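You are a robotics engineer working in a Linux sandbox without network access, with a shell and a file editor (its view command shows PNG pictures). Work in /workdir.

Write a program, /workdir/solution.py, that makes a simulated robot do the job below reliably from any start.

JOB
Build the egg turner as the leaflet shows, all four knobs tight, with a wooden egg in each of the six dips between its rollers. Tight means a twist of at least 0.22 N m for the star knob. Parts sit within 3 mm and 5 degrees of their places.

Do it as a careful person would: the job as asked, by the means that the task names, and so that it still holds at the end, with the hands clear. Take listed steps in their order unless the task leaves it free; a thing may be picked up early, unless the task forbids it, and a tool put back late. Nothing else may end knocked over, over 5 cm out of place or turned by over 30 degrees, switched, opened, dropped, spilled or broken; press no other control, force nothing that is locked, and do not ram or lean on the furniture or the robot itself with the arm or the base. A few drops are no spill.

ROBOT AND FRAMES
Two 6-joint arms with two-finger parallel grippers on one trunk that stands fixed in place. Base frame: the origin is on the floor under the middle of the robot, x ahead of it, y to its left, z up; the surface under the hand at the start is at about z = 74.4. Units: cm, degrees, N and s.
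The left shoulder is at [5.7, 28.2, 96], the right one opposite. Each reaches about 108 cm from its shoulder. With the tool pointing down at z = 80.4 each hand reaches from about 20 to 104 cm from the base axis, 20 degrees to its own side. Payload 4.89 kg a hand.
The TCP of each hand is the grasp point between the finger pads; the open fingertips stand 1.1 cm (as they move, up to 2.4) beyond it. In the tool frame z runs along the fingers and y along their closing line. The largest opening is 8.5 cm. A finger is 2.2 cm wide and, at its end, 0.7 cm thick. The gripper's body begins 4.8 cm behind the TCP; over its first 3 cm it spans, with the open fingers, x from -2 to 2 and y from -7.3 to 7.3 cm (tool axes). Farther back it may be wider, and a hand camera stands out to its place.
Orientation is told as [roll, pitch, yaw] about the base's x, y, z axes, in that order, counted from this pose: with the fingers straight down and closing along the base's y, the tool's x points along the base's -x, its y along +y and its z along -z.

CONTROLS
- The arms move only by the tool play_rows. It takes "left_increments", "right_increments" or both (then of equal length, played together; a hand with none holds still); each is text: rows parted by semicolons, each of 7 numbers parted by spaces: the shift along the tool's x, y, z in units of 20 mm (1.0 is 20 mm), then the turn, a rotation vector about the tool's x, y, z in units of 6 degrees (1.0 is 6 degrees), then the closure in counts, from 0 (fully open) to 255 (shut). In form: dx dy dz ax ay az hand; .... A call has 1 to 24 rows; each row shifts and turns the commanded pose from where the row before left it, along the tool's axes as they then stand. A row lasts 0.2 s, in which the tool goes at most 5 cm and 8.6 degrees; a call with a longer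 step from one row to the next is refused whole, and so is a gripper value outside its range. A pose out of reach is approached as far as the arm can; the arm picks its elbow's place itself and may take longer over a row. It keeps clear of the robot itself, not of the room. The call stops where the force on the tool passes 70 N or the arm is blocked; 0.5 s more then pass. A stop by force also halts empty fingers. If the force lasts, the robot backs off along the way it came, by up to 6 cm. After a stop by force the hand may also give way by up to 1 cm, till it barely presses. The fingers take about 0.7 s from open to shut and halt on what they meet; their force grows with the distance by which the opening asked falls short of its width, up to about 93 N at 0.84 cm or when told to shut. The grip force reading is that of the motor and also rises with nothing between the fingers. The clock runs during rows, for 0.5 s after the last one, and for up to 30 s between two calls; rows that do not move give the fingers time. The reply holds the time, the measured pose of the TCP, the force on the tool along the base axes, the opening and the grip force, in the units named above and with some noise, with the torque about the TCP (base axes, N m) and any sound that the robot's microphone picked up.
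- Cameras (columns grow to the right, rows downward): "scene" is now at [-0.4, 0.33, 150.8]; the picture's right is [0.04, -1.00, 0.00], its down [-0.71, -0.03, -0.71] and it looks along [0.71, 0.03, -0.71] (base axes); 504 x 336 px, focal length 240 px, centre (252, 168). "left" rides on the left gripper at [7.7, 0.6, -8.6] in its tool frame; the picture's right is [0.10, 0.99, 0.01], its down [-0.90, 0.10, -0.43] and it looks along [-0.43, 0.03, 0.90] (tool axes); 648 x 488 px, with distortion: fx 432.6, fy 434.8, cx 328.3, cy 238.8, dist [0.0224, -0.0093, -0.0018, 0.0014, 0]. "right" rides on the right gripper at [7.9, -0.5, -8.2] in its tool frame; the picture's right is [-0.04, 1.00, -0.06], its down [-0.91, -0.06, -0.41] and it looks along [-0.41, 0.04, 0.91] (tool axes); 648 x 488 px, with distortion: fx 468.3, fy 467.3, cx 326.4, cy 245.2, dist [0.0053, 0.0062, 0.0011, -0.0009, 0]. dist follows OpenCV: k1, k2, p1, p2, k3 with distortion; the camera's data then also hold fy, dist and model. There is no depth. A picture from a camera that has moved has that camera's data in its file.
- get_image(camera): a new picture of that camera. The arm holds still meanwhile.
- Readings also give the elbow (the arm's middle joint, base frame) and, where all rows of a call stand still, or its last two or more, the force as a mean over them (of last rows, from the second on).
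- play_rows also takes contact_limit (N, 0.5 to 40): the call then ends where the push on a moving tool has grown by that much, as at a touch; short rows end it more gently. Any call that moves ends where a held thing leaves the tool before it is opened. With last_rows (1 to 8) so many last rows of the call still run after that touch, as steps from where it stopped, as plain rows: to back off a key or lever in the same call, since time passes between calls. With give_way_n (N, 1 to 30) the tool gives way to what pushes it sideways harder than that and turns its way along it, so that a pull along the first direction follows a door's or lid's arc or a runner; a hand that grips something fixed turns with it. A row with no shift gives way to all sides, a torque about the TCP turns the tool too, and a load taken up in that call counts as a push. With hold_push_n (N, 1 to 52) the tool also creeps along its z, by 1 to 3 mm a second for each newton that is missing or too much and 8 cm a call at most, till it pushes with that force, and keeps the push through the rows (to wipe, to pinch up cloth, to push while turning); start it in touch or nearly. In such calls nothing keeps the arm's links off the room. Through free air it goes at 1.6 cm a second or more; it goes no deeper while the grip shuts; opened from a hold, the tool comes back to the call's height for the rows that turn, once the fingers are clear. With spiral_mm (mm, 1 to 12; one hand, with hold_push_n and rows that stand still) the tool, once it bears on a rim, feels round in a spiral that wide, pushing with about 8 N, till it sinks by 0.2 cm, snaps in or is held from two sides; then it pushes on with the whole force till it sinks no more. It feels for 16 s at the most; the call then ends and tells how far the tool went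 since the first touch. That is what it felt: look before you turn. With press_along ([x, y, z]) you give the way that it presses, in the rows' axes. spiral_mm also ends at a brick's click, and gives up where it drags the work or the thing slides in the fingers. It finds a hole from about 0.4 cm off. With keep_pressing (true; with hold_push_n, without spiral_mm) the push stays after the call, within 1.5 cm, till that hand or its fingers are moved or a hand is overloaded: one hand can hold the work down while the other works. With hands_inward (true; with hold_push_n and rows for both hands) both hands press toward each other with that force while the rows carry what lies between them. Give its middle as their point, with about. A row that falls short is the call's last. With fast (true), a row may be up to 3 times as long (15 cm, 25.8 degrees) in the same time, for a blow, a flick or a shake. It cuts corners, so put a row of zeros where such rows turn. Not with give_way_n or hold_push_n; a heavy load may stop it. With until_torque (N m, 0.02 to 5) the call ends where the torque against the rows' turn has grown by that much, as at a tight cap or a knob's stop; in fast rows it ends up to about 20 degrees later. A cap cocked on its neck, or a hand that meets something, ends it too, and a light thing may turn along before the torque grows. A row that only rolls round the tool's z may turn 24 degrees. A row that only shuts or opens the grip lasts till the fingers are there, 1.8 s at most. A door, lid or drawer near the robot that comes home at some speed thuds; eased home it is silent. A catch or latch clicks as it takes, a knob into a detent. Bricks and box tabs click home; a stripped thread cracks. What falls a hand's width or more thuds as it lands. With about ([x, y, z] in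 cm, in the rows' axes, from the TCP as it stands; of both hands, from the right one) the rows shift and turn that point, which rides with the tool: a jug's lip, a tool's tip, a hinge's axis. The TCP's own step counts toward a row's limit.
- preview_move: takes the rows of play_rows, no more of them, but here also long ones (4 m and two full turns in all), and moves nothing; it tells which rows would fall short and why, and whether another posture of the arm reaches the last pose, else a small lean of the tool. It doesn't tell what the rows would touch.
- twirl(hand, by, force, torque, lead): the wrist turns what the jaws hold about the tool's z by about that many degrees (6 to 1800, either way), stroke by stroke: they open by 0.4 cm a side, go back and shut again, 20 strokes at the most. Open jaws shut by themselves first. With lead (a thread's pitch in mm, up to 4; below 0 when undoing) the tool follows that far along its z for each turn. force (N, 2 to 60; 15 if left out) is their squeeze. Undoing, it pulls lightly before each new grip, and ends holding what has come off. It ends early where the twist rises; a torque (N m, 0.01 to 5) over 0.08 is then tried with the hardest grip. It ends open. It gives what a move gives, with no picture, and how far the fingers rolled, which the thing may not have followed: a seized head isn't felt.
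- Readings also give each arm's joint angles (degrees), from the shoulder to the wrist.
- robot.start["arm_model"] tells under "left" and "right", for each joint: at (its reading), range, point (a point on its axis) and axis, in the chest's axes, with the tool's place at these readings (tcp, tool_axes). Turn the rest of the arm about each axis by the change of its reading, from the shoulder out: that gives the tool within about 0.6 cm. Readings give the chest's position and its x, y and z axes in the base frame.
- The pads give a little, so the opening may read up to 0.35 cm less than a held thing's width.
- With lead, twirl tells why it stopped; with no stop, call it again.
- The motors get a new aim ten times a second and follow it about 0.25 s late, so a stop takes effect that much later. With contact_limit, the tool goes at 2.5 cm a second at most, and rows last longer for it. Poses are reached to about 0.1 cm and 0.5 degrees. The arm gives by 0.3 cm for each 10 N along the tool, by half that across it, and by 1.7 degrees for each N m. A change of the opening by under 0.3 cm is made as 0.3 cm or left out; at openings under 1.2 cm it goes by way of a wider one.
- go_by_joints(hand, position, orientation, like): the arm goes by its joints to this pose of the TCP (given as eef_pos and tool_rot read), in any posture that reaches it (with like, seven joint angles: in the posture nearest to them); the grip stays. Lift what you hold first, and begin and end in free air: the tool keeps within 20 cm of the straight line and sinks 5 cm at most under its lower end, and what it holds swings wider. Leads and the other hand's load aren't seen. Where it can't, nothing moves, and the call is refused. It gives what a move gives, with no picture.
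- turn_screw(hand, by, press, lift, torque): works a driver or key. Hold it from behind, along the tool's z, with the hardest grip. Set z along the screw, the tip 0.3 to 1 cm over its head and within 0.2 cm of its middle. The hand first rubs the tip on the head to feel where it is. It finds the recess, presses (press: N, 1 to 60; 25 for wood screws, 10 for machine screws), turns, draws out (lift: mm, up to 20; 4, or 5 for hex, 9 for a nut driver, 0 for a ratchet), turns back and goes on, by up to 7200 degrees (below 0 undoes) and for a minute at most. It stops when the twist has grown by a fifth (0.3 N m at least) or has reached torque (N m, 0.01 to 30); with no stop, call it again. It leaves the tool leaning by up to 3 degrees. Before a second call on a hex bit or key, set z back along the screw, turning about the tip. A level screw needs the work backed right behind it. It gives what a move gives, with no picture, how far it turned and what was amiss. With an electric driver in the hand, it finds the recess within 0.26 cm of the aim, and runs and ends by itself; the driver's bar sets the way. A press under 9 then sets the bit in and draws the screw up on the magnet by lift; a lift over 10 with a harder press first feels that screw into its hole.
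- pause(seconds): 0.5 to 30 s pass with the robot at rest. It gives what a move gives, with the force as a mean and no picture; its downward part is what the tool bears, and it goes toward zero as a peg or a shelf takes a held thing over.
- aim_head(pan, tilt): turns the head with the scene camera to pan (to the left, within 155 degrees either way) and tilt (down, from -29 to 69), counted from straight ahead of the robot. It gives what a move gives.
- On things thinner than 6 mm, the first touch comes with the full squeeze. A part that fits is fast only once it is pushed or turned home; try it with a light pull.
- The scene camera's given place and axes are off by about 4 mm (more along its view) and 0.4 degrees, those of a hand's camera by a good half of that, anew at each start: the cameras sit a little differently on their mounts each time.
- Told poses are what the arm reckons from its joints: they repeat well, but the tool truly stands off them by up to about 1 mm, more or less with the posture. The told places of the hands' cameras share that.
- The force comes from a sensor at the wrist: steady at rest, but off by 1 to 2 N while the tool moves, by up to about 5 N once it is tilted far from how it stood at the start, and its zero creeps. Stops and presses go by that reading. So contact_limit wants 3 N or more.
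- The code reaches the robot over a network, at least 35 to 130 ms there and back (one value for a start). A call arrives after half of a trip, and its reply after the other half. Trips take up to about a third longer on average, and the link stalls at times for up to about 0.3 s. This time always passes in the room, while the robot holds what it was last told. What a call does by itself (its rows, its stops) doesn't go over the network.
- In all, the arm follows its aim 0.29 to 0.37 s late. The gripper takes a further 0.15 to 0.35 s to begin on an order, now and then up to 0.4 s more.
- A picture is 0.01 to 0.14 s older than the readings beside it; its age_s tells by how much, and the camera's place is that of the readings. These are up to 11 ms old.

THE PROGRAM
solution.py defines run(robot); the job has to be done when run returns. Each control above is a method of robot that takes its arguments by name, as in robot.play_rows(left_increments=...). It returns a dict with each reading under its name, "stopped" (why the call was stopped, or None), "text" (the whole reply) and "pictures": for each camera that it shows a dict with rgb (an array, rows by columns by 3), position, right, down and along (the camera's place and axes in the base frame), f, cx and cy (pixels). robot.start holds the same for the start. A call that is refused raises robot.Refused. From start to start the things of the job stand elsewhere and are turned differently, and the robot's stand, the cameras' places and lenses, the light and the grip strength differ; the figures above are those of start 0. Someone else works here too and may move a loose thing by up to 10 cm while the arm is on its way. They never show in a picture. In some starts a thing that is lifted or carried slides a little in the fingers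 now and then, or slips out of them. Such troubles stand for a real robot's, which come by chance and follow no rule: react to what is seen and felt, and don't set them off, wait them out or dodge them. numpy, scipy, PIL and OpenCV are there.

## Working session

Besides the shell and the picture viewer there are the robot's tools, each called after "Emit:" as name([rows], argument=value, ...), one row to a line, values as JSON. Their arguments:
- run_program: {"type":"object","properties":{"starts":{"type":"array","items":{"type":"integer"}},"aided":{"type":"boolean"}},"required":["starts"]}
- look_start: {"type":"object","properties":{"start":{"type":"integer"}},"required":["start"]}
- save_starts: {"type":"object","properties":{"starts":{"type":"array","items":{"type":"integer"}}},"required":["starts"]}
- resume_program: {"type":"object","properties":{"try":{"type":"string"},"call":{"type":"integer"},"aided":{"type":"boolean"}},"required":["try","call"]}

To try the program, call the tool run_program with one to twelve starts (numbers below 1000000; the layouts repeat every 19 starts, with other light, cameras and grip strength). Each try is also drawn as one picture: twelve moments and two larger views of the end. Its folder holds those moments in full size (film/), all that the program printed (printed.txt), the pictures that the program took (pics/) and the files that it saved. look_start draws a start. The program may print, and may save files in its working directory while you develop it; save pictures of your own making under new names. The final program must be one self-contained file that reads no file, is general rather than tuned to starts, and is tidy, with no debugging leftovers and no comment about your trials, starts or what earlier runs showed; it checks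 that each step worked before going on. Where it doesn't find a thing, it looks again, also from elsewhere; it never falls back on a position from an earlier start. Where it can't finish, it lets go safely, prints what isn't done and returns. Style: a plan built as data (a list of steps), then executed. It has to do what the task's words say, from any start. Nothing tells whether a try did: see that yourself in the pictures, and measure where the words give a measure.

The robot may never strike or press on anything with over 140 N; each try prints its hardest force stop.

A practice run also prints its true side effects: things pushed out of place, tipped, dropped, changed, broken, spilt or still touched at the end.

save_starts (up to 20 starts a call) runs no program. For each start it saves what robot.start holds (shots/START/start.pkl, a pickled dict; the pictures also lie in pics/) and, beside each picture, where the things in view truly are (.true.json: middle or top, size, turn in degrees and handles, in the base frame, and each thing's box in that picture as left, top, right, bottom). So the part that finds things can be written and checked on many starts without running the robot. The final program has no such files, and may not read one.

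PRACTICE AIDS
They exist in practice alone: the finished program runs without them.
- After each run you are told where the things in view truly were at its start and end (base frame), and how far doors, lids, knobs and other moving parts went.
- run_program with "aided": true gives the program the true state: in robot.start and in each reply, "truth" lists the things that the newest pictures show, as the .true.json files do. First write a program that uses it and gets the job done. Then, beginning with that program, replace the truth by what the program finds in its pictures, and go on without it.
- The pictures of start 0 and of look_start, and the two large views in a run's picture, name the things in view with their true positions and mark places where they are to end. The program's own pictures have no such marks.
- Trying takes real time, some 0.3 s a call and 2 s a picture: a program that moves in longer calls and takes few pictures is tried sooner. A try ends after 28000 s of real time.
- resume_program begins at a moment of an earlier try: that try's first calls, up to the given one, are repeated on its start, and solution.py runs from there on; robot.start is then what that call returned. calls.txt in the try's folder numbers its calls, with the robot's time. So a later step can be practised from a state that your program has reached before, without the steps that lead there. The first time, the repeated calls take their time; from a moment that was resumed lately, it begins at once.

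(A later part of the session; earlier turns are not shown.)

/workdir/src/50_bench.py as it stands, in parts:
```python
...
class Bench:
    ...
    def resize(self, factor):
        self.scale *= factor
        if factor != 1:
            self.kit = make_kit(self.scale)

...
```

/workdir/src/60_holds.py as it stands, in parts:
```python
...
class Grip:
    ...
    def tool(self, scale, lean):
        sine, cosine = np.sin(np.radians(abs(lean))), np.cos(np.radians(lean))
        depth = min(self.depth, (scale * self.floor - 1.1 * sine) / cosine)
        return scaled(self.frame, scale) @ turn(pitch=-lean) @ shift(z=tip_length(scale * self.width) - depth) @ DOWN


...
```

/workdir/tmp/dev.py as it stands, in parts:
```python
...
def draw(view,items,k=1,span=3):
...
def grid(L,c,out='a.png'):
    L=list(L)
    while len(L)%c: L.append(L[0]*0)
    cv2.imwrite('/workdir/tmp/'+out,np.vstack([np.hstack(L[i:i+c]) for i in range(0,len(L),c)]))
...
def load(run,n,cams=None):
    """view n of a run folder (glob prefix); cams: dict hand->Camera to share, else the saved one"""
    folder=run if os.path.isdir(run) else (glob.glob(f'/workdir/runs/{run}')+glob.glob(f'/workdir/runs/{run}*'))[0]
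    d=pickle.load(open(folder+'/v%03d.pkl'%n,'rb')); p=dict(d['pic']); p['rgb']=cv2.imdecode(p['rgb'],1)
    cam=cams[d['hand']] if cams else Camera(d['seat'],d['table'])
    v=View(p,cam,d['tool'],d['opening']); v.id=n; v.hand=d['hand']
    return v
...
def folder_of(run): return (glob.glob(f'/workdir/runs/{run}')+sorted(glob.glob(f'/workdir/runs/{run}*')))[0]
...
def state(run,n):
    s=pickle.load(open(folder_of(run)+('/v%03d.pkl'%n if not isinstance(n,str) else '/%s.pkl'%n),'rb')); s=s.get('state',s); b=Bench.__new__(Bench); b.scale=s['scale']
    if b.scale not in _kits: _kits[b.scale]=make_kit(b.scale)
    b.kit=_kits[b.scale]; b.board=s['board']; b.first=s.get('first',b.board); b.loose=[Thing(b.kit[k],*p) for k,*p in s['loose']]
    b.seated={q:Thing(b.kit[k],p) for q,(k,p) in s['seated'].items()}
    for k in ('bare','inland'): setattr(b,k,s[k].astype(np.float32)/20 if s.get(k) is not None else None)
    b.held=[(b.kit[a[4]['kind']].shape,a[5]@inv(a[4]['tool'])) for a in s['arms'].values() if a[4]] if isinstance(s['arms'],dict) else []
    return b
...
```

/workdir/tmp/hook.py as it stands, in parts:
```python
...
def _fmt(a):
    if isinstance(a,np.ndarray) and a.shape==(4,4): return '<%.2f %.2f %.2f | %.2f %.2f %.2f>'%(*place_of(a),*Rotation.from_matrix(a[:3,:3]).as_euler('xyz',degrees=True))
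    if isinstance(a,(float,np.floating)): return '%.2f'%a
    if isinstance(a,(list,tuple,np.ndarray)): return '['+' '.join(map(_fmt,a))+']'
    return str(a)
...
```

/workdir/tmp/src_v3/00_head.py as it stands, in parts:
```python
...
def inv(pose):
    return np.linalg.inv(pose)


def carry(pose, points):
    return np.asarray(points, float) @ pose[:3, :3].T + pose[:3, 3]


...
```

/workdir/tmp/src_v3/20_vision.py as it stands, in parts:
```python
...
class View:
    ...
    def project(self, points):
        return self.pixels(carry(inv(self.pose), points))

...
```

```bash
cd /workdir && cat mk.py tmp/hook.py tmp/x4.py tq.sh sum.sh show.py; cat tmp/dev.py; cat tmp/ed.py; ls runs | tail -30; df -h . | tail -1; nproc
```

```text
#!/usr/bin/env python3
"""mk.py [--ck runs/X/ckN.pkl] [extra.py | code ...] : build a development solution.py"""
import sys,glob,base64,zlib
a=sys.argv[1:]; s=''.join(open(f).read() for f in sorted(glob.glob('/workdir/src/*.py')))+open('/workdir/tmp/hook.py').read()
if a and a[0]=='--ck':
    s+='\n_CK=%r\n'%base64.b64encode(zlib.compress(open(glob.glob(a[1])[0],'rb').read()))
    s+='def resumed(robot):\n    job=Job(robot); _restore(job,_pk.loads(_zl.decompress(_b64.b64decode(_CK)))); return job\n'
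    s+='def run(robot):\n    job=resumed(robot); job.carry_out(PLAN,4); job.stand_down()\n'; a=a[2:]
for f in a: s+='\n'+(open(f).read() if f.endswith('.py') else f+'\n')
s+='\nrun=guarded(run)\n'
open('/workdir/solution.py','w').write(s); compile(s,'solution.py','exec')

# ---- development only
import pickle as _pk, time as _tm, traceback as _tb, base64 as _b64, zlib as _zl
_loud=False; _truth=[]; _n=[0]; _calls=[0]; _job=[None]; Thing.score=0
def _fmt(a):
    if isinstance(a,np.ndarray) and a.shape==(4,4): return '<%.2f %.2f %.2f | %.2f %.2f %.2f>'%(*place_of(a),*Rotation.from_matrix(a[:3,:3]).as_euler('xyz',degrees=True))
    if isinstance(a,(float,np.floating)): return '%.2f'%a
    if isinstance(a,(list,tuple,np.ndarray)): return '['+' '.join(map(_fmt,a))+']'
    return str(a)
def note(*a): print('c%d v%d'%(_calls[0],_n[0]-1),*map(_fmt,a))
def _state(job):
    b=job.bench
    def hold(h): return h and dict(kind=h.kind.name,grip=h.grip.__dict__,tool=h.tool,width=h.width,origin=h.origin)
    return dict(scale=b.scale,board=b.board,loose=[(t.kind.name,t.pose,t.fallen) for t in b.loose],seated={k:(t.kind.name,t.pose) for k,t in b.seated.items()},
        first=b.first,arms={a.name:(a.camera.seat,a.camera.table,a.aim,a.asked,hold(a.hold),a.pose) for a in job.arms},calls=_calls[0],n=_n[0],finished=job.finished,drawn=job.drawn)
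def _restore(job,s):
    b=job.bench; b.resize(s['scale']); b.board=s['board']; b.loose=[Thing(b.kit[k],*p) for k,*p in s['loose']]
    b.seated={q:Thing(b.kit[k],p) for q,(k,p) in s['seated'].items()}; b.first=s.get('first',s['board']); job.finished=s.get('finished',set()); job.drawn=s.get('drawn',bool(s['seated']))
    for k in ('bare','inland'):
        if s.get(k) is not None: setattr(b,k,s[k].astype(np.float32)/20)
    A=s['arms'] if isinstance(s['arms'],dict) else dict(zip(('left','right'),[(*x,None,None) for x in s['arms']]))
    for a in job.arms:
        a.camera.seat,a.camera.table,a.aim,a.asked,h,_=A[a.name]
        if h: a.hold=Hold(a,b.kit[h['kind']],Grip(**h['grip']),h['tool'],h['width'],h['origin'])
    _calls[0],_n[0]=s['calls'],s['n']
def _look(self):
    r=self.link.robot.get_image(camera=self.name); pic=r["pictures"][self.name]; _calls[0]+=1
    _truth[:]=r.get('truth') or []
    v=View(pic,self.camera,self.pose,self.opening); v.id=_n[0]; _n[0]+=1
    d=dict(pic); d['rgb']=cv2.imencode('.png',d['rgb'])[1]
    _pk.dump(dict(pic=d,hand=self.name,tool=self.pose,opening=self.opening,seat=self.camera.seat,table=self.camera.table,state=_state(_job[0]),truth=list(_truth)),open('v%03d.pkl'%v.id,'wb'))
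    return v
Arm.look=_look
_call=Link.call
class Cap(BaseException): pass
_cap=[1700]
def _counted(self,control,**k):
    if _calls[0]>_cap[0]: raise Cap()
    _calls[0]+=1; r=_call(self,control,**k)
    extra=[l for l in r['text'].split('\n') if 'sound' in l.lower() or 'heard' in l.lower()]
    if (r['stopped'] and (_loud or 'contact_limit' not in k and 'until_torque' not in k)) or extra: note('REPLY',control,r['stopped'],extra)
    hands=[h for h in ('left','right') if h+'_increments' in k or k.get('hand')==h] or _last[:]
    _last[:]=hands
    with open('log.txt','a') as f:
        for h in hands:
            print('c%d'%_calls[0],'%.1f'%r['clock'],control[:5],h[0],k.get(h+'_increments','').count(';')+1,*['%s=%s'%(a[:5],_fmt(b)) for a,b in k.items() if 'increm' not in a and a!='seconds'],
                  _fmt(r[h+'_eef_pos']),_fmt(r[h+'_tool_rot']),'F',_fmt(r.get(h+'_mean force',r[h+'_ft_force'])),'T',_fmt(r[h+'_ft_torque']),'w',r[h+'_grip_width'],r[h+'_grasp_force'],(r['stopped'] or '')[11:110],file=f)
    return r
_last=['right']
Link.call=_counted
_init=Job.__init__
def _init2(self,robot): _init(self,robot); _job[0]=self
Job.__init__=_init2
_go=Arm.go
def _go2(self,*w,**k):
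    _go(self,*w,**k); t=self.within_reach(w[-1])
    if np.linalg.norm(place_of(t-self.pose))>.4 or angle_between(t,self.pose)>1.3: note('OFF COURSE',self.name,inv(t)@self.pose,self.posture(t))
Arm.go=_go2
def checkpoint(text=''):
    s=_state(_job[0]); b=_job[0].bench
    for k in ('bare','inland'):
        if getattr(b,k) is not None: s[k]=np.clip(getattr(b,k)*20,0,255).astype('u1')
    _pk.dump(s,open('ck%d.pkl'%_calls[0],'wb')); note('== CHECKPOINT',text,'clock',_job[0].arms[0].link.reply['clock'],_tm.strftime('%H:%M'))
def _wrap(name):
    f=getattr(Job,name)
    def g(self,*a):
        checkpoint(name+' '+(a[0].kind if a else '')); return f(self,*a)
    setattr(Job,name,g)
    for s in PLAN:
        if s.finish is f: s.finish=g
for _k in ('mount','nudge','tighten','take_stock','stand_down'): _wrap(_k)
def guarded(f):
    def run(robot):
        try: f(robot)
        except Cap: print('CRASH: call cap')
        except Exception: print('CRASH',_tb.format_exc()[-1200:])
        print(' '*3000)
    return run
def run(robot):
    job=resumed(robot)
    task,step,seat=next(job.tasks(PLAN))
    try: task(job,step,seat)
    except Trouble as t: print(t)
    for a in job.arms: a.look()
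#!/bin/bash
for d in /workdir/runs/$1*; do echo "== $(basename $d)"; awk '/ stroke /{printf "%s %s %s: ",$1,$4,$5; on=1} /   torque/{printf "%s ", $4} / tight /{printf "| h=%s w=%s ",$4,$5; done=1} / board .*</{if(done){print $(NF-6),$(NF-5),$NF; done=0}}' $d/printed.txt | sed 's/0\././g' | cut -c1-230; done
#!/bin/bash
for d in /workdir/runs/$1*; do echo "== $(basename $d) $(grep CHECKPOINT $d/printed.txt | tail -1 | cut -c1-70)"; grep -E -B1 "Setback" $d/printed.txt | grep -v '^--' | cut -c1-130; grep -E "OFF COURSE|Not done|nudge [a-z]* \[|is built" $d/printed.txt | cut -c1-150 | head -12; grep -A30 CRASH $d/printed.txt | grep -v '^ *$' | tail -6; done
#!/usr/bin/env python3
"""show.py run n,n,n [columns] [size] [p]"""
exec(open('/workdir/tmp/dev.py').read())
a=sys.argv; ns=list(map(int,a[2].split(','))); c=int(a[3]) if len(a)>3 else 3; k=float(a[4]) if len(a)>4 else .8
ims=[plain(load(a[1],n),k) if len(a)>5 else overlay(a[1],n,k) for n in ns]
grid(ims,min(c,len(ns)))
import glob,pickle,json,numpy as np,cv2,sys,os,re
np.set_printoptions(precision=3,suppress=True,linewidth=170)
exec(''.join(open(f).read() for f in sorted(glob.glob('/workdir/src/*.py'))))
def pklview(run,name,cam,h):
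    d=pickle.load(open(glob.glob(f'/workdir/runs/{run}*')[0]+f'/{name}.pkl','rb')); r=d['read']
    return View(d,cam,shift(*r[h+'_eef_pos'])@turn(*r[h+'_tool_rot'])@DOWN,r[h+'_grip_width'])
def draw(view,items,k=1,span=3):
    im=cv2.resize((255*(view.rgb/255)**0.8*(0.6+0.4*view.clear[...,None])).astype('u1')[:,:,::-1],None,fx=k,fy=k,interpolation=cv2.INTER_CUBIC)
    for sh,pose in items:
        T=inv(view.pose)@pose; P,n,f,w=match_edges(view,sh,T,span)
        if not len(P): continue
        for a,b,c in zip(view.pixels(carry(T,P)),f,w):
            ok=c>.5 and np.linalg.norm(a-b)<span/2
            cv2.circle(im,tuple(((a+.5)*k*8-4).round().astype(int)),8,(0,255,0) if ok else (255,0,255),-1,cv2.LINE_AA,3)
    return im[::-1,::-1].copy()
def grid(L,c,out='a.png'):
    L=list(L)
    while len(L)%c: L.append(L[0]*0)
    cv2.imwrite('/workdir/tmp/'+out,np.vstack([np.hstack(L[i:i+c]) for i in range(0,len(L),c)]))
def dimfit(build,d0,pose,views,s,slack,spans=(6,4,3,2,2),quiet=False):
    """fit named dimensions together with the pose"""
    from scipy.optimize import least_squares
    names=list(d0); d=np.array([d0[k] for k in names],float); slack=np.array(slack,float)
    for span in spans:
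        sh=build(**dict(zip(names,d))).moved(np.eye(4),s); E=sh.edges
        J=np.array([(build(**dict(zip(names,d+1e-6*e))).edges[:,:3]*s-E[:,:3])/1e-6 for e in np.eye(len(d))])
        M=[]
        for v in views:
            P,n,f,w=match_edges(v,sh,inv(v.pose)@pose,span)
            idx=np.array([np.abs(E[:,:3]-p).sum(1).argmin() for p in P],int); M.append((P,n,f,w,J[:,idx]))
        def res(x):
            T=pose@twist(x[:6]*(slack>0))
            return np.concatenate([w*((v.pixels(carry(inv(v.pose)@T,P+np.tensordot(x[6:],j,1)))-f)*n).sum(1) for v,(P,n,f,w,j) in zip(views,M)]+[x[:6]*.1,x[6:]*1])
        r=least_squares(res,np.zeros(6+len(d)),loss='cauchy',f_scale=span/4)
        pose=pose@twist(r.x[:6]*(slack>0)); d=d+r.x[6:]
    if not quiet: print({k:round(float(v),3) for k,v in zip(names,d)},place_of(pose),round(yaw_of(pose),2),'med',np.median(np.abs(r.fun)).round(2))
    return build(**dict(zip(names,d))).moved(np.eye(4),s),pose

def load(run,n,cams=None):
    """view n of a run folder (glob prefix); cams: dict hand->Camera to share, else the saved one"""
    folder=run if os.path.isdir(run) else (glob.glob(f'/workdir/runs/{run}')+glob.glob(f'/workdir/runs/{run}*'))[0]
    d=pickle.load(open(folder+'/v%03d.pkl'%n,'rb')); p=dict(d['pic']); p['rgb']=cv2.imdecode(p['rgb'],1)
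    cam=cams[d['hand']] if cams else Camera(d['seat'],d['table'])
    v=View(p,cam,d['tool'],d['opening']); v.id=n; v.hand=d['hand']
    return v
def truth(s):
    return json.load(open(f'/workdir/shots/{s}/pics/000_scene.true.json'))['things']
def plain(v,k=1):
    return cv2.resize(v.rgb.astype('u1')[::-1,::-1,::-1].copy(),None,fx=k,fy=k,interpolation=cv2.INTER_AREA)
def fake_arms(s=0):
    class R: pass
    r=R(); r.start=pickle.load(open(f'/workdir/shots/{s}/start.pkl','rb')); link=Link(r)
    return Arm(link,'left'),Arm(link,'right')
_h=open('/workdir/tmp/hook.py').read(); exec(_h[:_h.index('def _look')])
def folder_of(run): return (glob.glob(f'/workdir/runs/{run}')+sorted(glob.glob(f'/workdir/runs/{run}*')))[0]
_kits={}
def state(run,n):
    s=pickle.load(open(folder_of(run)+('/v%03d.pkl'%n if not isinstance(n,str) else '/%s.pkl'%n),'rb')); s=s.get('state',s); b=Bench.__new__(Bench); b.scale=s['scale']
    if b.scale not in _kits: _kits[b.scale]=make_kit(b.scale)
    b.kit=_kits[b.scale]; b.board=s['board']; b.first=s.get('first',b.board); b.loose=[Thing(b.kit[k],*p) for k,*p in s['loose']]
    b.seated={q:Thing(b.kit[k],p) for q,(k,p) in s['seated'].items()}
    for k in ('bare','inland'): setattr(b,k,s[k].astype(np.float32)/20 if s.get(k) is not None else None)
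    b.held=[(b.kit[a[4]['kind']].shape,a[5]@inv(a[4]['tool'])) for a in s['arms'].values() if a[4]] if isinstance(s['arms'],dict) else []
    return b
def overlay(run,n,k=1,m=None):
    v=load(run,n); b=state(run,n if m is None else m); items=[(t.kind.shape,t.pose) for t in b.loose]+b.held
    if b.board is not None: items.append((b.kit['board'].shape+b.seated_shape(),b.board))
    im=draw(v,items,k); cv2.putText(im,str(n),(5,20),0,.7,(0,255,255),2); return im
import glob
def _f(n): return glob.glob(f'/workdir/src/{n}*.py')[0]
def rep(n,a,b):
    s=open(_f(n)).read(); assert s.count(a)==1,(s.count(a),a); open(_f(n),'w').write(s.replace(a,b))
def between(n,a,b,new):
    s=open(_f(n)).read(); i=s.index(a); j=s.index(b,i) if b else len(s); open(_f(n),'w').write(s[:i]+new+s[j:])
022_start3
022_start5
022_start7
023_start1
024_start3
025_start3
026_start58
026_start59
026_start60
026_start62
026_start63
026_start70
026_start71
026_start72
027_start62
028_start62
029_start62
030_start58
031_start102
031_start103
031_start104
031_start105
031_start106
031_start107
031_start111
031_start112
031_start95
031_start96
031_start97
031_start99
/dev/vda        252G  6.2G   75G   8% /
2
```

```bash
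cd /workdir && cp -r src tmp/src_v4 && cp solution.py tmp/solution_031.py && ./tq.sh 031 && grep -n -A60 "CHECKPOINT mount knob" runs/031_start99/printed.txt | head -130 | cut -c1-150
```

```text
== 031_start102
c337 left 9: stop -.03 -.00 -.03 -.03 stop .04 .04 .03 .02 stop .03 .01 .04 .04 stop -.01 .03 .18 .12 .10 .15 .17 .33 .25 .38 .44 | h=.11 w=2.48 <.00 -.06 -.12>
c592 left 25: stop .10 .05 .05 .19 .20 .33 .16 .35 .39 | h=.06 w=2.48 <-.03 -.01 -.05>
c713 right 9: stop .18 .17 .05 .04 .22 .16 .26 .30 .24 .45 .39 | h=-.05 w=2.48 <-.08 -.12 -.24>
c924 right 25: stop -.03 .16 .18 .06 .15 .15 .16 .34 .27 .34 .37 | h=-.00 w=2.48 <-.04 .02 -.11>
== 031_start103
c236 left 25: stop .01 .03 .06 -.17 stop -.04 -.03 .08 .16 .12 .43 .23 .49 .24 .55 | h=.07 w=2.73 <-.22 -.35 -1.71>
c416 left 25: stop -.05 -.04 .12 .18 .00 .06 .04 -.09 stop .09 .48 .29 .51 | h=.10 w=2.67 <.43 -.58 -2.48>
c570 right 25: stop .05 .01 -.00 -.03 stop .10 .18 .16 .12 .16 .19 .17 .23 .35 .29 .37 | h=.11 w=2.73 <-.51 .82 -3.91>
c714 right 25: stop .07 .08 -.07 .03 stop .11 .13 .15 .21 .05 .24 .01 .12 .07 .03 -.17 .37 .39 .39 | h=-.02 w=2.73 <1.30 1.75 -7.31>
== 031_start104
c303 left 25: stop .08 .09 .21 .18 .27 .34 .33 .41 | h=.01 w=2.64 <.00 -.02 -.07>
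c423 left 25: stop .00 .07 .11 .07 stop .24 .23 .25 .37 .39 .55 | h=.06 w=2.64 <.02 -.01 -.05>
c577 left 9: stop .03 .06 .02 .24 .19 .25 .33 .21 .33 .40 | h=.12 w=2.64 <.03 -.06 -.25>
c875 right 25: stop .04 .18 .16 .23 .26 .28 .27 .40 .40 .42 | h=.16 w=2.64 <.10 -.08 -.12>
== 031_start105
c280 left 25: stop .01 .03 .06 .20 .19 .18 .21 .31 .18 .45 .21 .49 | h=.02 w=2.46 <.00 -.02 .08>
c412 left 25: stop -.01 .08 .20 -.02 .05 .12 .02 stop .23 .26 .29 .39 .33 | h=.02 w=2.46 <.17 -.24 -.99>
c585 right 9: stop -.08 .05 .01 -.02 stop .26 .21 .20 .15 .31 .25 .33 .25 .39 | h=-.06 w=2.46 <-.12 .21 -1.04>
c805 right 25: stop .05 -.07 .00 .08 stop .15 .10 .14 .25 .29 .24 .26 .42 .26 .32 | h=-.07 w=2.50 <.27 .57 -2.07>
== 031_start106
c236 left 25: stop .06 .17 .18 .15 .32 .13 .31 .36 | h=-.04 w=2.52 <-.04 .02 -.11>
c360 left 25: stop .03 .02 .03 .10 stop .23 .26 .44 .21 .25 .41 .16 .35 | h=.01 w=2.56 <.02 .02 -.03>
c506 right 17: stop -.11 .04 .05 .06 stop .06 .24 .17 .34 .18 .26 .20 .52 .45 | h=-.10 w=2.56 <.11 .00 -.13>
c678 right 25: stop -.06 -.02 .01 .10 stop .24 .13 .11 .15 .12 .07 .32 .30 .44 | h=-.03 w=2.56 <.02 -.02 -.07>
== 031_start107
c305 left 9: stop .04 -.08 -.12 .05 stop -.26 .15 .01 .09 .07 -.05 stop -.42 -.29 -.21 .02 stop -.13 .21 .42 .34 .31 | h=.05 w=2.47 <-.01 .02 -.02>
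c591 left 25: stop -.01 .03 .10 -.08 stop .26 .16 .25 .05 .15 .42 .36 .52 | h=-.01 w=2.47 <.16 -.66 -2.43>
c733 right 25: stop .04 -.05 .13 .04 .06 .04 .05 stop -.04 .05 .09 .09 stop .25 .11 .14 -.35 .42 .51 .20 .24 .30 | h=-.03 w=2.47 <-.03 .03 .05>
c931 left 25: stop .03 -.00 -.02 -.18 stop -.04 -.04 .08 .19 -.12 .19 -.27 .23 .16 .19 .21 -.05 .41 .49 .54 | h=-.00 w=2.52 <2.66 2.92 -14.71>
== 031_start111
c273 left 17: stop .04 -.02 .00 .02 stop .06 .11 .14 .15 .42 .30 .29 | h=-.02 w=2.60 <-.42 -.43 -2.93>
c465 left 25: stop .06 .02 .14 -.17 -.03 .22 .20 .25 .26 .26 .37 .42 .42 | h=-.03 w=2.60 <.49 -.22 -2.13>
c710 right 25: stop .04 .07 .02 .12 stop .07 .22 .28 .34 .29 .31 | h=.02 w=2.60 <-.23 .24 -1.38>
c843 right 25: stop .14 -.06 -.04 .04 .18 .15 .15 .26 .29 .32 .34 | h=.05 w=2.60 <.15 .20 -1.51>
== 031_start112
c233 left 17: stop -.12 .06 -.05 .19 .17 .15 .29 .26 .33 .32 | h=.11 w=2.73 <.03 -.03 -.28>
c393 left 25: stop .10 .06 .22 .17 .27 .24 .31 .33 .34 | h=.08 w=2.73 <.01 .01 -.21>
c525 right 25: stop -.06 .07 -.02 .17 .16 .11 .29 .41 .25 .42 | h=.06 w=2.73 <-.01 .05 -.18>
c674 right 25: stop -.10 .11 .17 .08 .16 .28 .28 .33 .37 .39 | h=.06 w=2.73 <-.10 .02 -.04>
== 031_start95
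c284 left 25: stop .08 -.01 .06 .03 stop .13 .32 .10 .34 -.32 .34 | h=.04 w=2.52 <-.76 -1.20 -5.37>
c443 left 25: stop -.02 -.09 .08 .14 -.04 -.14 .30 .07 .07 .05 .05 stop -.10 .11 -.30 .55 .67 | h=.11 w=2.52 <.65 -1.25 -5.41>
c653 right 25: stop .08 .09 .05 -.13 stop -.01 .27 .28 .13 .19 .20 .23 .29 .32 .32 | h=.10 w=2.52 <-.35 .49 -2.68>
c802 right 25: stop .03 .05 .05 -.02 stop .06 .05 .02 .19 .25 .19 .27 .34 .18 .29 .25 .34 | h=.05 w=2.52 <.99 1.28 -6.24>
== 031_start96
c257 left 25: stop -.07 .05 -.03 -.19 stop .07 -.11 .02 -.16 stop .37 .20 .35 .37 | h=-.01 w=2.47 <-.03 -.00 .11>
c395 left 25: stop .04 .17 -.12 .02 -.03 .19 .30 -.00 .06 .39 .27 .39 | h=.07 w=2.47 <.01 -.02 -.11>
c528 right 25: stop -.06 .01 .23 -.03 .07 .04 .17 .10 .20 .10 .31 .51 .28 .28 .36 | h=-.04 w=2.47 <.05 .02 -.27>
c676 right 25: stop -.02 .08 .02 -.10 stop .18 .24 .05 .21 .18 .22 .17 .14 .24 .29 .25 .26 .21 .33 .52 | h=-.01 w=2.47 <1.54 1.83 -9.02>
== 031_start97
c288 left 25: stop -.03 .07 .14 .12 .17 .11 .01 .30 .28 .33 | h=.09 w=2.73 <.03 .10 .06>
c428 left 25: stop -.05 -.02 .08 -.01 stop -.03 .17 .30 .20 .27 .19 .38 .57 | h=.00 w=2.73 <.05 .03 -.13>
c598 right 9: stop .38 .31 .17 .15 .33 | h=.05 w=2.73 <-.10 -.11 -.10>
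c844 right 25: stop .04 .09 .21 .14 .15 .23 .32 .32 .43 | h=.29 w=2.73 <.06 -.01 -.38>
== 031_start99
c438 left 25: stop .05 .04 .07 .14 .21 .28 .36 .33 | h=-.03 w=2.72 <.01 -.08 -.06>
124:c216 v64 == CHECKPOINT mount knob clock 416.50 17:12
125-c216 v64 hold knob [-13.50 6.90 6.50 0] left <-0.09 0.15 3.56 | -0.00 -6.00 -60.00> 0.44 None
126-c218 v65 follow knob 0.93 48 <-0.11 0.20 -0.00 | 0.00 0.00 0.96>
127-c220 v66 follow knob 0.89 43 <-0.04 0.03 -0.00 | 0.00 0.00 -0.09>
128-c223 v66 width 2.69 2.76
129-c227 v68 in hand 0.43 23 <-0.05 -0.01 -0.00 | -0.00 0.25 -0.00>
130-c227 v68 board 0.85 0.72 136 <0.03 0.02 0.00 | 0.00 0.00 0.11>
131-c229 v69 in hand 0.58 23 <0.08 -0.00 0.00 | 0.00 0.00 0.00>
132-c235 v69 touch 0.93 0.98
133-c239 v69 pull 1.06 -0.76
134-c243 v69 pull 1.15 -0.42
135-c247 v69 pull 1.26 -0.33
136-c251 v71 in hand 0.41 23 <0.03 -0.00 0.00 | -0.00 0.25 -0.00>
137-c251 v71 board 0.83 0.69 137 <0.02 0.02 0.00 | 0.00 0.00 0.04>
138-c253 v72 in hand 0.57 23 <-0.00 0.00 0.00 | 0.00 0.00 0.00>
139-c259 v72 touch 0.90 1.00
140-c263 v72 pull 1.11 0.38
141-c267 v72 pull 1.18 0.57
142-c271 v72 pull 1.29 0.15
143-c275 v74 in hand 0.56 20 <0.45 -0.00 -0.03 | 0.00 -9.85 -0.00>
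144-c275 v74 board 0.84 0.68 136 <0.00 0.00 0.00 | 0.00 0.00 -0.02>
145-c277 v75 in hand 0.44 20 <0.05 -0.00 0.00 | -0.00 0.00 0.00>
146-c283 v75 touch 0.95 1.03
147-c287 v75 pull 1.12 0.20
148-c291 v75 pull 1.22 0.13
149-c295 v75 pull 1.32 -0.09
150-c299 v77 in hand 0.53 20 <-0.00 -0.01 0.00 | -0.00 -0.57 0.00>
151-c299 v77 board 0.89 0.80 128 <-0.01 0.01 0.00 | 0.00 0.00 -0.04>
152-c301 v78 in hand 0.60 20 <0.03 -0.00 0.00 | -0.00 0.00 0.00>
153-c307 v78 touch 0.96 1.04
154-c311 v78 pull 1.15 -0.11
155-c315 v78 pull 1.24 -0.20
156-c319 v78 pull 1.32 -0.33
157-c323 v80 in hand 0.64 22 <0.01 -0.01 0.00 | -0.00 -0.73 -0.00>
158-c323 v80 board 0.90 0.82 126 <-0.02 0.01 0.00 | 0.00 0.00 -0.04>
159-c325 v81 in hand 0.64 22 <0.01 -0.01 0.00 | -0.00 0.00 -0.00>
160-c331 v81 touch 0.98 1.06
161-c335 v81 pull 1.15 -0.20
162-c339 v81 pull 1.28 -0.14
163-c343 v81 pull 1.33 -0.30
164-c347 v83 in hand 0.70 23 <0.05 0.00 0.00 | -0.00 -0.74 0.00>
165-c347 v83 board 0.87 0.79 126 <0.02 0.00 0.00 | 0.00 0.00 -0.04>
166-c349 v84 in hand 0.68 22 <0.02 0.00 0.00 | -0.00 0.00 0.00>
167-c355 v84 touch 1.01 1.06
168-c359 v84 pull 1.16 0.25
169-c363 v84 pull 1.24 -0.19
170-c367 v84 pull 1.36 -0.16
171-Setback: the knob does not go into its seat.
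172-c368 v84 == CHECKPOINT take_stock knob clock 616.90 17:17
173-c391 v92 board 0.90 0.82 443 <0.00 0.03 0.00 | 0.00 0.00 0.08>
174-c397 v95 board 0.88 0.70 729 <-0.03 -0.05 0.00 | 0.00 0.00 -0.15>
175-c397 v95    seat roller [-9.30 -1.40] True 0.85 310 <-0.03 0.04 -0.06 | 0.00 0.51 0.26>
176-c397 v95    seat roller [-3.10 -1.40] True 0.86 332 <0.02 -0.08 -0.07 | 0.00 0.46 0.16>
177-c397 v95    seat roller [3.10 -1.40] True 0.87 355 <-0.05 0.06 -0.07 | -0.00 0.61 -0.24>
178-c397 v95    seat roller [9.30 -1.40] True 0.86 316 <-0.05 0.03 -0.06 | 0.00 0.94 0.01>
179-c397 v95    seat knob [-13.50 6.90] False 0.00 52 <0.00 0.00 0.00 | 0.00 0.00 0.00>
180-c397 v95    seat knob [-13.50 -9.70] False 0.05 132 <-0.27 -0.42 -0.00 | 0.00 0.00 22.65>
181-c397 v95    seat knob [13.50 6.90] False 0.00 24 <0.00 0.00 0.00 | 0.00 0.00 0.00>
182-c397 v95    seat knob [13.50 -9.70] False 0.07 137 <0.62 -0.19 0.00 | 0.00 0.00 53.82>
183-c404 v98 stock [[knob 0.94 False <78.60 -30.97 73.82 | 0.00 0.00 34.08>] [knob 0.91 False <75.86 -14.55 73.85 | 0.00 0.00 -11.73>] [knob 0.90 Fals
184:c404 v98 == CHECKPOINT mount knob clock 714.20 17:18
185-c404 v98 hold knob [-13.50 6.90 6.50 0] left <-0.09 0.15 3.56 | -0.00 -6.00 -60.00> 0.43 None
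186-c407 v99 follow knob 0.95 48 <-0.11 0.17 -0.00 | 0.00 0.00 -0.13>
187-c409 v100 follow knob 0.74 43 <-0.04 0.05 -0.00 | 0.00 0.00 0.30>
188-c412 v100 width 2.69 2.76
189-c416 v102 in hand 0.88 23 <-0.13 -0.01 0.08 | 0.00 1.74 -0.00>
190-c416 v102 board 0.87 0.68 135 <0.02 0.02 0.00 | 0.00 0.00 0.07>
191-c418 v103 in hand 0.67 23 <0.02 -0.00 0.00 | 0.00 0.00 0.00>
192-c424 v103 touch 0.49 0.57
193-c428 v103 pull 0.57 -1.11
194-c432 v103 pull 0.57 -5.66
195-c438 v104 board 0.95 0.74 268 <0.02 -0.04 0.00 | 0.00 0.00 -0.06>
196-c438 v104    seat roller [-9.30 -1.40] True 0.96 113 <0.07 0.05 -0.07 | 0.00 0.81 0.28>
197-c438 v104    seat roller [-3.10 -1.40] True 0.97 115 <0.09 -0.04 -0.07 | -0.00 0.85 -0.01>
198-c438 v104    seat roller [3.10 -1.40] True 0.95 115 <-0.01 0.11 -0.07 | -0.00 0.83 -0.33>
199-c438 v104    seat roller [9.30 -1.40] True 0.96 115 <-0.00 0.10 -0.06 | -0.00 0.89 -0.25>
200-c438 v104    seat knob [-13.50 6.90] True 0.99 45 <0.02 -0.04 0.57 | 0.00 0.00 90.34>
201-c438 v104 == CHECKPOINT tighten knob clock 770.00 17:20
202-c438 v104 stroke left 25 <0.00 0.00 3.57 | 0.00 0.00 60.00> -1.49 0.57
203-c441 v106 board 0.71 0.66 123 <0.01 0.00 0.00 | 0.00 0.00 0.10>
204-c447 v106 width 2.69 2.76
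205-c496 v106    torque stop
206-c500 v106    torque 0.05
207-c504 v106    torque 0.04
208-c508 v106    torque 0.07
209-c512 v106    torque 0.14
210-c516 v106    torque 0.21
211-c520 v106    torque 0.28
212-c524 v106    torque 0.36
213-c528 v106    torque 0.33
214-c528 v106 tight -0.03 2.72 0.01
215-c533 v107 board 0.92 0.65 265 <0.01 -0.08 0.00 | 0.00 0.00 -0.06>
216-c533 v107    seat roller [-9.30 -1.40] True 0.94 117 <0.03 0.01 -0.07 | 0.00 0.89 0.32>
217-c533 v107    seat roller [-3.10 -1.40] True 0.98 116 <0.05 -0.09 -0.07 | 0.00 0.84 0.08>
218-c533 v107    seat roller [3.10 -1.40] True 0.96 115 <-0.06 0.07 -0.07 | -0.00 0.68 -0.26>
219-c533 v107    seat roller [9.30 -1.40] True 0.98 115 <-0.03 0.07 -0.06 | -0.00 0.81 -0.15>
220:c533 v107 == CHECKPOINT mount knob clock 989.20 17:27
221-c533 v107 hold knob [-13.50 -9.70 6.50 0] left <0.00 0.00 3.57 | 0.00 0.00 0.00> 0.36 None
222-c535 v108 follow knob 0.96 47 <-0.17 0.00 -0.00 | 0.00 0.00 0.20>
223-c537 v109 follow knob 0.83 45 <-0.02 -0.00 -0.00 | 0.00 0.00 -0.13>
224-c540 v109 width 2.69 2.76
225-c544 v111 in hand 0.73 24 <0.51 -0.00 0.07 | 0.00 -7.90 0.00>
226-c544 v111 board 0.94 0.93 114 <0.04 -0.04 0.00 | 0.00 0.00 -0.02>
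227-c546 v112 in hand 0.76 24 <0.04 -0.00 0.00 | 0.00 0.00 -0.00>
228-c552 v112 touch 0.90 0.93
229-c556 v112 pull 0.96 -1.04
230-c560 v112 pull 0.97 -0.76
231-c564 v112 pull 1.20 -0.23
232-c568 v114 in hand 0.61 25 <0.02 -0.00 0.00 | 0.00 -0.41 0.00>
233-c568 v114 board 0.94 0.96 96 <0.02 -0.01 0.00 | 0.00 0.00 -0.04>
234-c570 v115 in hand 0.75 25 <-0.01 -0.01 0.00 | -0.00 0.00 0.00>
235-c576 v115 touch 0.88 0.96
236-c580 v115 pull 1.07 -0.90
237-c584 v115 pull 1.15 -0.61
238-c588 v115 pull 1.25 -0.40
239-c592 v117 in hand 0.61 24 <0.07 -0.00 0.00 | -0.00 -0.12 0.00>
240-c592 v117 board 0.94 0.94 95 <0.01 0.01 0.00 | 0.00 0.00 -0.01>
241-c594 v118 in hand 0.62 24 <-0.02 -0.00 -0.00 | -0.00 0.00 -0.00>
242-c600 v118 touch 0.91 0.99
243-c604 v118 pull 1.11 0.13
244-c608 v118 pull 1.18 0.10
245-c612 v118 pull 1.28 0.03
246-c616 v120 in hand 0.74 23 <0.03 -0.01 0.00 | -0.00 1.51 0.00>
247-c616 v120 board 0.95 0.95 90 <0.02 0.00 0.00 | 0.00 0.00 -0.03>
248-c618 v121 in hand 0.72 23 <0.03 -0.00 0.00 | 0.00 0.00 0.00>
249-c624 v121 touch 0.92 0.99
250-c628 v121 pull 1.10 0.65
251-c632 v121 pull 1.19 -0.05
252-c636 v121 pull 1.27 0.20
253-c640 v123 in hand 0.56 24 <0.00 0.00 0.00 | 0.00 -0.34 -0.00>
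```

```bash
cd /workdir && cat > tmp/u1.py <<'E'
exec(open('/workdir/tmp/dev.py').read())
run=sys.argv[1]; ims=[]
for n in map(int,sys.argv[2].split(',')):
    v=load(run,n); b=state(run,n+1); sh,pose=b.held[0]
    s=pickle.load(open(folder_of(run)+'/v%03d.pkl'%(n+1),'rb'))['state']; a=s['arms'][v.hand]; pose=v.tool@inv(a[4]['tool'])
    k=3; im=draw(v,[(sh,pose)],k)[::-1,::-1]; c=(v.project(carry(pose,[[0,0,1.5]]))[0]*k).astype(int)
    im=im[max(0,c[1]-240):c[1]+240,c[0]-240:c[0]+240][::-1,::-1].copy(); im=cv2.resize((255*(im/255)**0.7).astype('u1'),(480,480)); cv2.putText(im,str(n),(5,20),0,.7,(0,255,255),2); ims.append(im)
    print(n,_fmt(v.camera.seat))
grid(ims,3)
E
python3 tmp/u1.py 031_start99 68,69,74,102,111,112; grep -n -i "truth\|true" runs/031_start99/*.txt | head -3; ls runs/031_start99 | grep -v pkl
```

```text
68 <-0.14 -0.24 -0.05 | 0.20 0.07 0.10>
69 <-0.14 -0.24 -0.05 | 0.20 0.07 0.10>
74 <-0.14 -0.24 -0.05 | 0.20 0.07 0.10>
102 <-0.14 -0.24 -0.05 | 0.20 0.07 0.10>
111 <-0.14 -0.24 -0.05 | 0.20 0.07 0.10>
112 <-0.14 -0.24 -0.05 | 0.20 0.07 0.10>
runs/031_start99/log.txt:343:c450 800.7 play_ l 13 fast=True [90.10 27.47 84.82] [-0.10 0.10 63.40] F [-0.20 -0.50 -0.40] T [0.07 -0.04 0.03] w 3.91 0.1 
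runs/031_start99/log.txt:347:c454 813.6 play_ l 13 fast=True [90.14 27.41 84.72] [0.10 0.00 63.40] F [-0.40 0.10 -0.20] T [-0.01 -0.07 0.01] w 3.94 0.0 
runs/031_start99/log.txt:351:c458 826.0 play_ l 13 fast=True [90.07 27.41 84.64] [0.10 0.00 63.40] F [-0.70 0.00 0.10] T [0.01 -0.11 0.02] w 3.94 0.2 
calls.txt
film
film.png
log.txt
pics
printed.txt
solution.py
```

View /workdir/tmp/a.png

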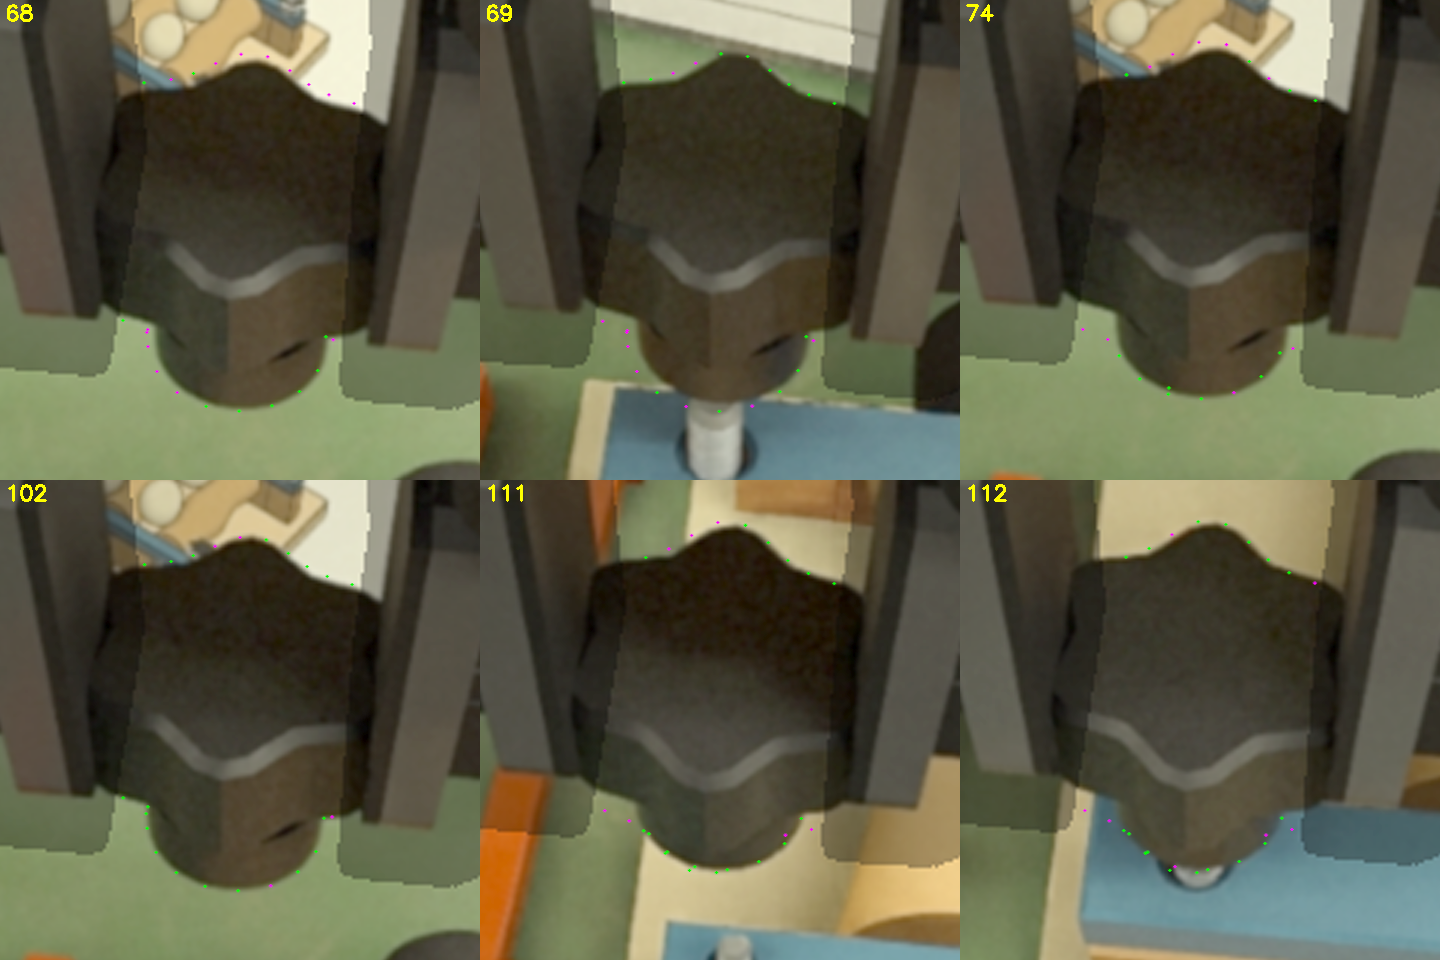

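Emit:
save_starts(starts=[95,96,97,99,102,103,104,105,106,107,111,112])

```text
shots/95: start.pkl, pics/000_scene.true.json, pics/000_right.true.json, pics/000_left.true.json
shots/96: start.pkl, pics/000_scene.true.json, pics/000_right.true.json, pics/000_left.true.json
shots/97: start.pkl, pics/000_scene.true.json, pics/000_right.true.json, pics/000_left.true.json
shots/99: start.pkl, pics/000_scene.true.json, pics/000_right.true.json, pics/000_left.true.json
shots/102: start.pkl, pics/000_scene.true.json, pics/000_right.true.json, pics/000_left.true.json
shots/103: start.pkl, pics/000_scene.true.json, pics/000_right.true.json, pics/000_left.true.json
shots/104: start.pkl, pics/000_scene.true.json, pics/000_right.true.json, pics/000_left.true.json
shots/105: start.pkl, pics/000_scene.true.json, pics/000_right.true.json, pics/000_left.true.json
shots/106: start.pkl, pics/000_scene.true.json, pics/000_right.true.json, pics/000_left.true.json
shots/107: start.pkl, pics/000_scene.true.json, pics/000_right.true.json, pics/000_left.true.json
shots/111: start.pkl, pics/000_scene.true.json, pics/000_right.true.json, pics/000_left.true.json
shots/112: start.pkl, pics/000_scene.true.json, pics/000_right.true.json, pics/000_left.true.json
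```

```bash
cd /workdir && head -40 runs/031_start99/printed.txt | cut -c1-140; head -30 runs/031_start99/log.txt | cut -c1-200
```

```text
c37 v13 == CHECKPOINT mount rail clock 73.00 17:07
c37 v13 hold rail [0 -9.70 1.80 0] left <7.91 0.00 4.10 | 0.00 0.00 180.00> 0.10 None
c40 v14 follow rail 0.95 189 <-0.01 -0.03 -0.00 | 0.00 0.00 0.02>
c42 v15 follow rail 0.97 134 <0.00 0.07 -0.00 | 0.00 0.00 -0.05>
c45 v15 width 1.87 1.87
c48 v16 in hand 0.68 142 <-0.05 0.05 -0.05 | -0.00 -0.16 0.00>
c49 v17 in hand 0.93 77 <0.06 -0.01 -0.01 | -0.00 0.00 -0.00>
c49 v17 board 0.70 0.56 64 <-0.02 -0.02 0.00 | 0.00 0.00 0.02>
c51 v18 in hand 0.87 77 <0.01 0.03 0.01 | -0.00 0.00 0.00>
c54 v18 lowered True -0.15
c55 v18 draw 3.20 3.21
c60 v19 board 0.92 0.74 463 <-0.11 0.11 0.00 | 0.00 0.00 0.55>
c60 v19    seat rail [0 -9.70] True 0.83 250 <-0.03 -0.07 -0.01 | 0.00 0.00 -179.87>
c60 v19 == CHECKPOINT mount rail clock 146.50 17:08
c60 v19 hold rail [0 6.90 1.80 0] left <-11.86 0.00 4.10 | 0.00 0.00 0.00> 1.59 None
c62 v20 follow rail 0.99 166 <-0.06 -0.02 0.00 | 0.00 0.00 0.01>
c64 v21 follow rail 1.00 107 <-0.00 -0.03 0.00 | 0.00 0.00 -0.06>
c67 v21 width 1.87 1.87
c70 v22 in hand 0.69 180 <-0.11 0.10 -0.03 | 0.00 -0.23 -0.00>
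c71 v23 in hand 0.93 56 <0.04 -0.01 0.01 | 0.00 0.00 -0.00>
c71 v23 board 0.67 0.73 110 <-0.07 0.14 0.00 | 0.00 0.00 0.12>
c73 v24 in hand 0.94 58 <-0.02 -0.03 0.00 | 0.00 0.00 -0.00>
c76 v24 lowered True -0.14
c81 v25 board 0.84 0.59 366 <0.02 -0.09 0.00 | 0.00 0.00 -0.06>
c81 v25    seat rail [0 -9.70] True 0.86 247 <0.01 -0.11 -0.03 | 0.00 0.00 -179.99>
c81 v25    seat rail [0 6.90] True 0.86 246 <0.06 -0.01 -0.01 | 0.00 0.00 -0.10>
c81 v25 == CHECKPOINT mount roller clock 186.80 17:08
c81 v25 hold roller [-9.30 -1.40 4.70 90] right <-3.92 0.00 1.33 | 0.00 -12.00 0.00> 0.87 None
c84 v26 follow roller 0.96 142 <0.10 -0.06 -0.01 | -0.00 0.02 0.06>
c86 v27 follow roller 0.93 136 <-0.03 0.02 0.00 | 0.00 -0.03 -0.01>
c89 v27 width 3.67 3.78
c92 v28 in hand 0.90 93 <0.19 -0.04 0.28 | -0.00 -0.37 -0.00>
c93 v29 in hand 0.80 54 <0.07 0.03 0.01 | -0.00 0.00 -0.00>
c93 v29 board 0.77 0.42 66 <0.02 0.23 0.00 | 0.00 0.00 0.17>
c95 v30 in hand 0.73 56 <-0.02 -0.01 0.00 | 0.00 0.00 -0.00>
c97 v30 lowered True 0.13
c102 v31 board 0.84 0.77 266 <0.02 -0.05 0.00 | 0.00 0.00 -0.14>
c102 v31    seat roller [-9.30 -1.40] True 0.94 139 <0.07 0.07 -0.00 | 0.00 0.23 0.20>
c102 v31 == CHECKPOINT mount roller clock 225.90 17:09
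c102 v31 hold roller [-3.10 -1.40 4.70 90] right <-3.78 0.00 1.35 | 0.00 -6.00 0.00> 0.58 None
c1 2.9 play_ l 10 [48.98 40.99 104.04] [0.20 -45.90 -46.00] F [0.70 -1.20 -0.30] T [0.15 0.02 0.03] w 8.53 0.0 
c2 4.9 play_ r 6 [55.97 -41.96 111.97] [0.20 -0.20 -0.10] F [0.00 0.00 -0.60] T [0.00 0.01 0.00] w 8.53 0.0 
c4 6.7 play_ r 4 [67.98 -52.00 112.00] [0.10 -11.80 0.00] F [0.50 0.60 -0.40] T [-0.11 0.05 -0.03] w 8.53 0.1 
c6 8.9 play_ r 6 [65.96 -26.01 111.98] [0.00 -11.90 -0.10] F [0.40 0.60 0.10] T [-0.09 0.04 -0.01] w 8.53 0.1 
c8 10.9 play_ r 5 [57.97 -4.97 111.96] [-0.30 -3.00 -0.20] F [0.20 -0.40 -0.20] T [0.07 0.01 0.01] w 8.53 0.0 
c10 14.2 play_ r 11 [49.00 -41.03 104.02] [0.00 -46.00 46.10] F [1.00 0.50 -0.80] T [-0.03 0.02 0.03] w 8.53 0.0 
c11 16.8 play_ l 9 [56.02 41.98 112.02] [0.00 -0.10 0.20] F [-0.20 0.40 0.10] T [-0.07 -0.03 0.00] w 8.53 0.1 
c13 18.6 play_ l 4 [67.98 52.07 112.04] [0.00 -11.90 0.00] F [0.40 0.20 0.10] T [-0.03 0.04 -0.02] w 8.53 0.0 
c15 20.7 play_ l 6 [65.96 26.01 112.01] [0.00 -12.20 0.20] F [0.10 -0.80 0.30] T [0.10 0.01 0.02] w 8.53 0.0 
c17 22.7 play_ l 5 [57.94 4.93 112.01] [0.20 -3.30 -0.20] F [0.00 0.00 -0.10] T [-0.01 0.00 0.00] w 8.53 0.0 
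c19 30.4 play_ l 11 [78.60 13.85 81.03] [0.10 0.00 2.40] F [-0.10 0.70 0.70] T [-0.09 -0.02 0.00] w 0.0 76.4 
c20 35.9 play_ l 24 conta=4 [78.58 13.82 77.85] [0.10 0.00 2.40] F [0.30 0.50 0.70] T [-0.08 0.03 0.00] w 0.0 76.4 row 24 (left hand): the force on the tool changed by as much as was asked; the comman
c21 37.3 play_ l 3 [78.56 13.89 89.04] [0.10 -0.10 2.40] F [0.20 0.70 -0.50] T [-0.10 0.03 -0.01] w 0.0 75.9 
c22 41.1 play_ l 10 [74.29 8.73 99.79] [0.10 0.10 72.30] F [0.20 0.10 -0.40] T [-0.02 0.00 -0.01] w 8.53 0.0 
c24 44.1 play_ l 10 [70.10 12.54 99.81] [-0.10 -8.00 2.50] F [-0.20 0.30 0.40] T [-0.04 -0.02 -0.01] w 8.53 0.1 
c26 47.5 play_ l 12 [76.76 22.81 99.79] [0.20 -5.10 -87.90] F [-0.10 0.50 0.30] T [-0.07 -0.04 0.00] w 8.53 0.0 
c28 51.0 play_ l 10 [48.92 41.03 103.94] [-0.20 -46.30 -45.90] F [0.30 -1.20 -0.30] T [0.15 -0.03 0.06] w 8.53 0.1 
c29 56.2 play_ r 17 [78.25 11.66 80.63] [-0.20 0.20 2.30] F [0.40 0.20 -0.90] T [-0.02 0.06 0.00] w 0.0 76.6 
c30 61.0 play_ r 24 conta=4 [78.27 11.68 78.05] [-0.10 0.10 2.30] F [-0.10 -0.40 0.30] T [0.07 -0.04 0.00] w 0.0 76.5 row 21 (right hand): the force on the tool changed by as much as was asked; the co
c31 62.4 play_ r 3 [78.29 11.73 88.72] [-0.10 0.10 2.30] F [0.20 0.00 -0.50] T [0.00 0.03 0.00] w 0.0 76.5 
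c32 66.6 play_ r 12 [72.08 15.30 99.57] [0.30 0.00 -67.60] F [0.28 -0.36 -0.36] T [0.03 0.06 0.00] w 8.53 0.2 
c34 69.6 play_ r 10 [69.70 12.42 99.58] [0.00 -8.30 2.20] F [0.20 0.30 -0.30] T [-0.04 0.03 0.00] w 8.53 0.0 
c36 73.0 play_ r 12 [77.13 2.76 99.52] [-0.10 -4.70 92.10] F [0.30 0.40 -0.50] T [-0.06 0.05 0.00] w 8.53 0.0 
c38 106.9 play_ r 15 [48.96 -40.92 104.00] [-0.40 -46.10 46.20] F [0.70 0.40 -1.00] T [0.00 -0.04 0.03] w 8.53 0.0 
c39 109.5 play_ l 9 [72.63 60.93 88.65] [-0.50 0.00 -12.90] F [0.30 0.50 0.50] T [-0.07 0.02 0.00] w 8.53 0.1 
c41 111.7 play_ l 6 [72.64 60.98 81.30] [0.10 0.00 -12.90] F [0.20 0.30 0.30] T [-0.04 0.02 0.01] w 2.99 0.1 
c43 112.9 play_ l 1 [72.62 60.96 80.75] [0.10 0.10 -12.90] F [0.00 0.30 0.90] T [-0.05 -0.01 0.01] w 2.99 0.1 
c44 115.5 play_ l 9 conta=6 [72.63 60.95 77.78] [0.10 0.10 -12.90] F [0.40 0.40 0.60] T [-0.04 0.05 0.01] w 2.99 0.1 
c45 117.1 play_ l 1 [72.62 60.95 77.78] [0.10 0.00 -12.90] F [0.49 0.20 0.84] T [-0.04 0.03 0.02] w 1.87 92.7 
c46 118.8 play_ l 4 [72.58 60.95 80.79] [0.10 0.20 -12.90] F [0.50 0.30 -1.50] T [-0.01 0.16 0.00] w 1.87 93.4 
```

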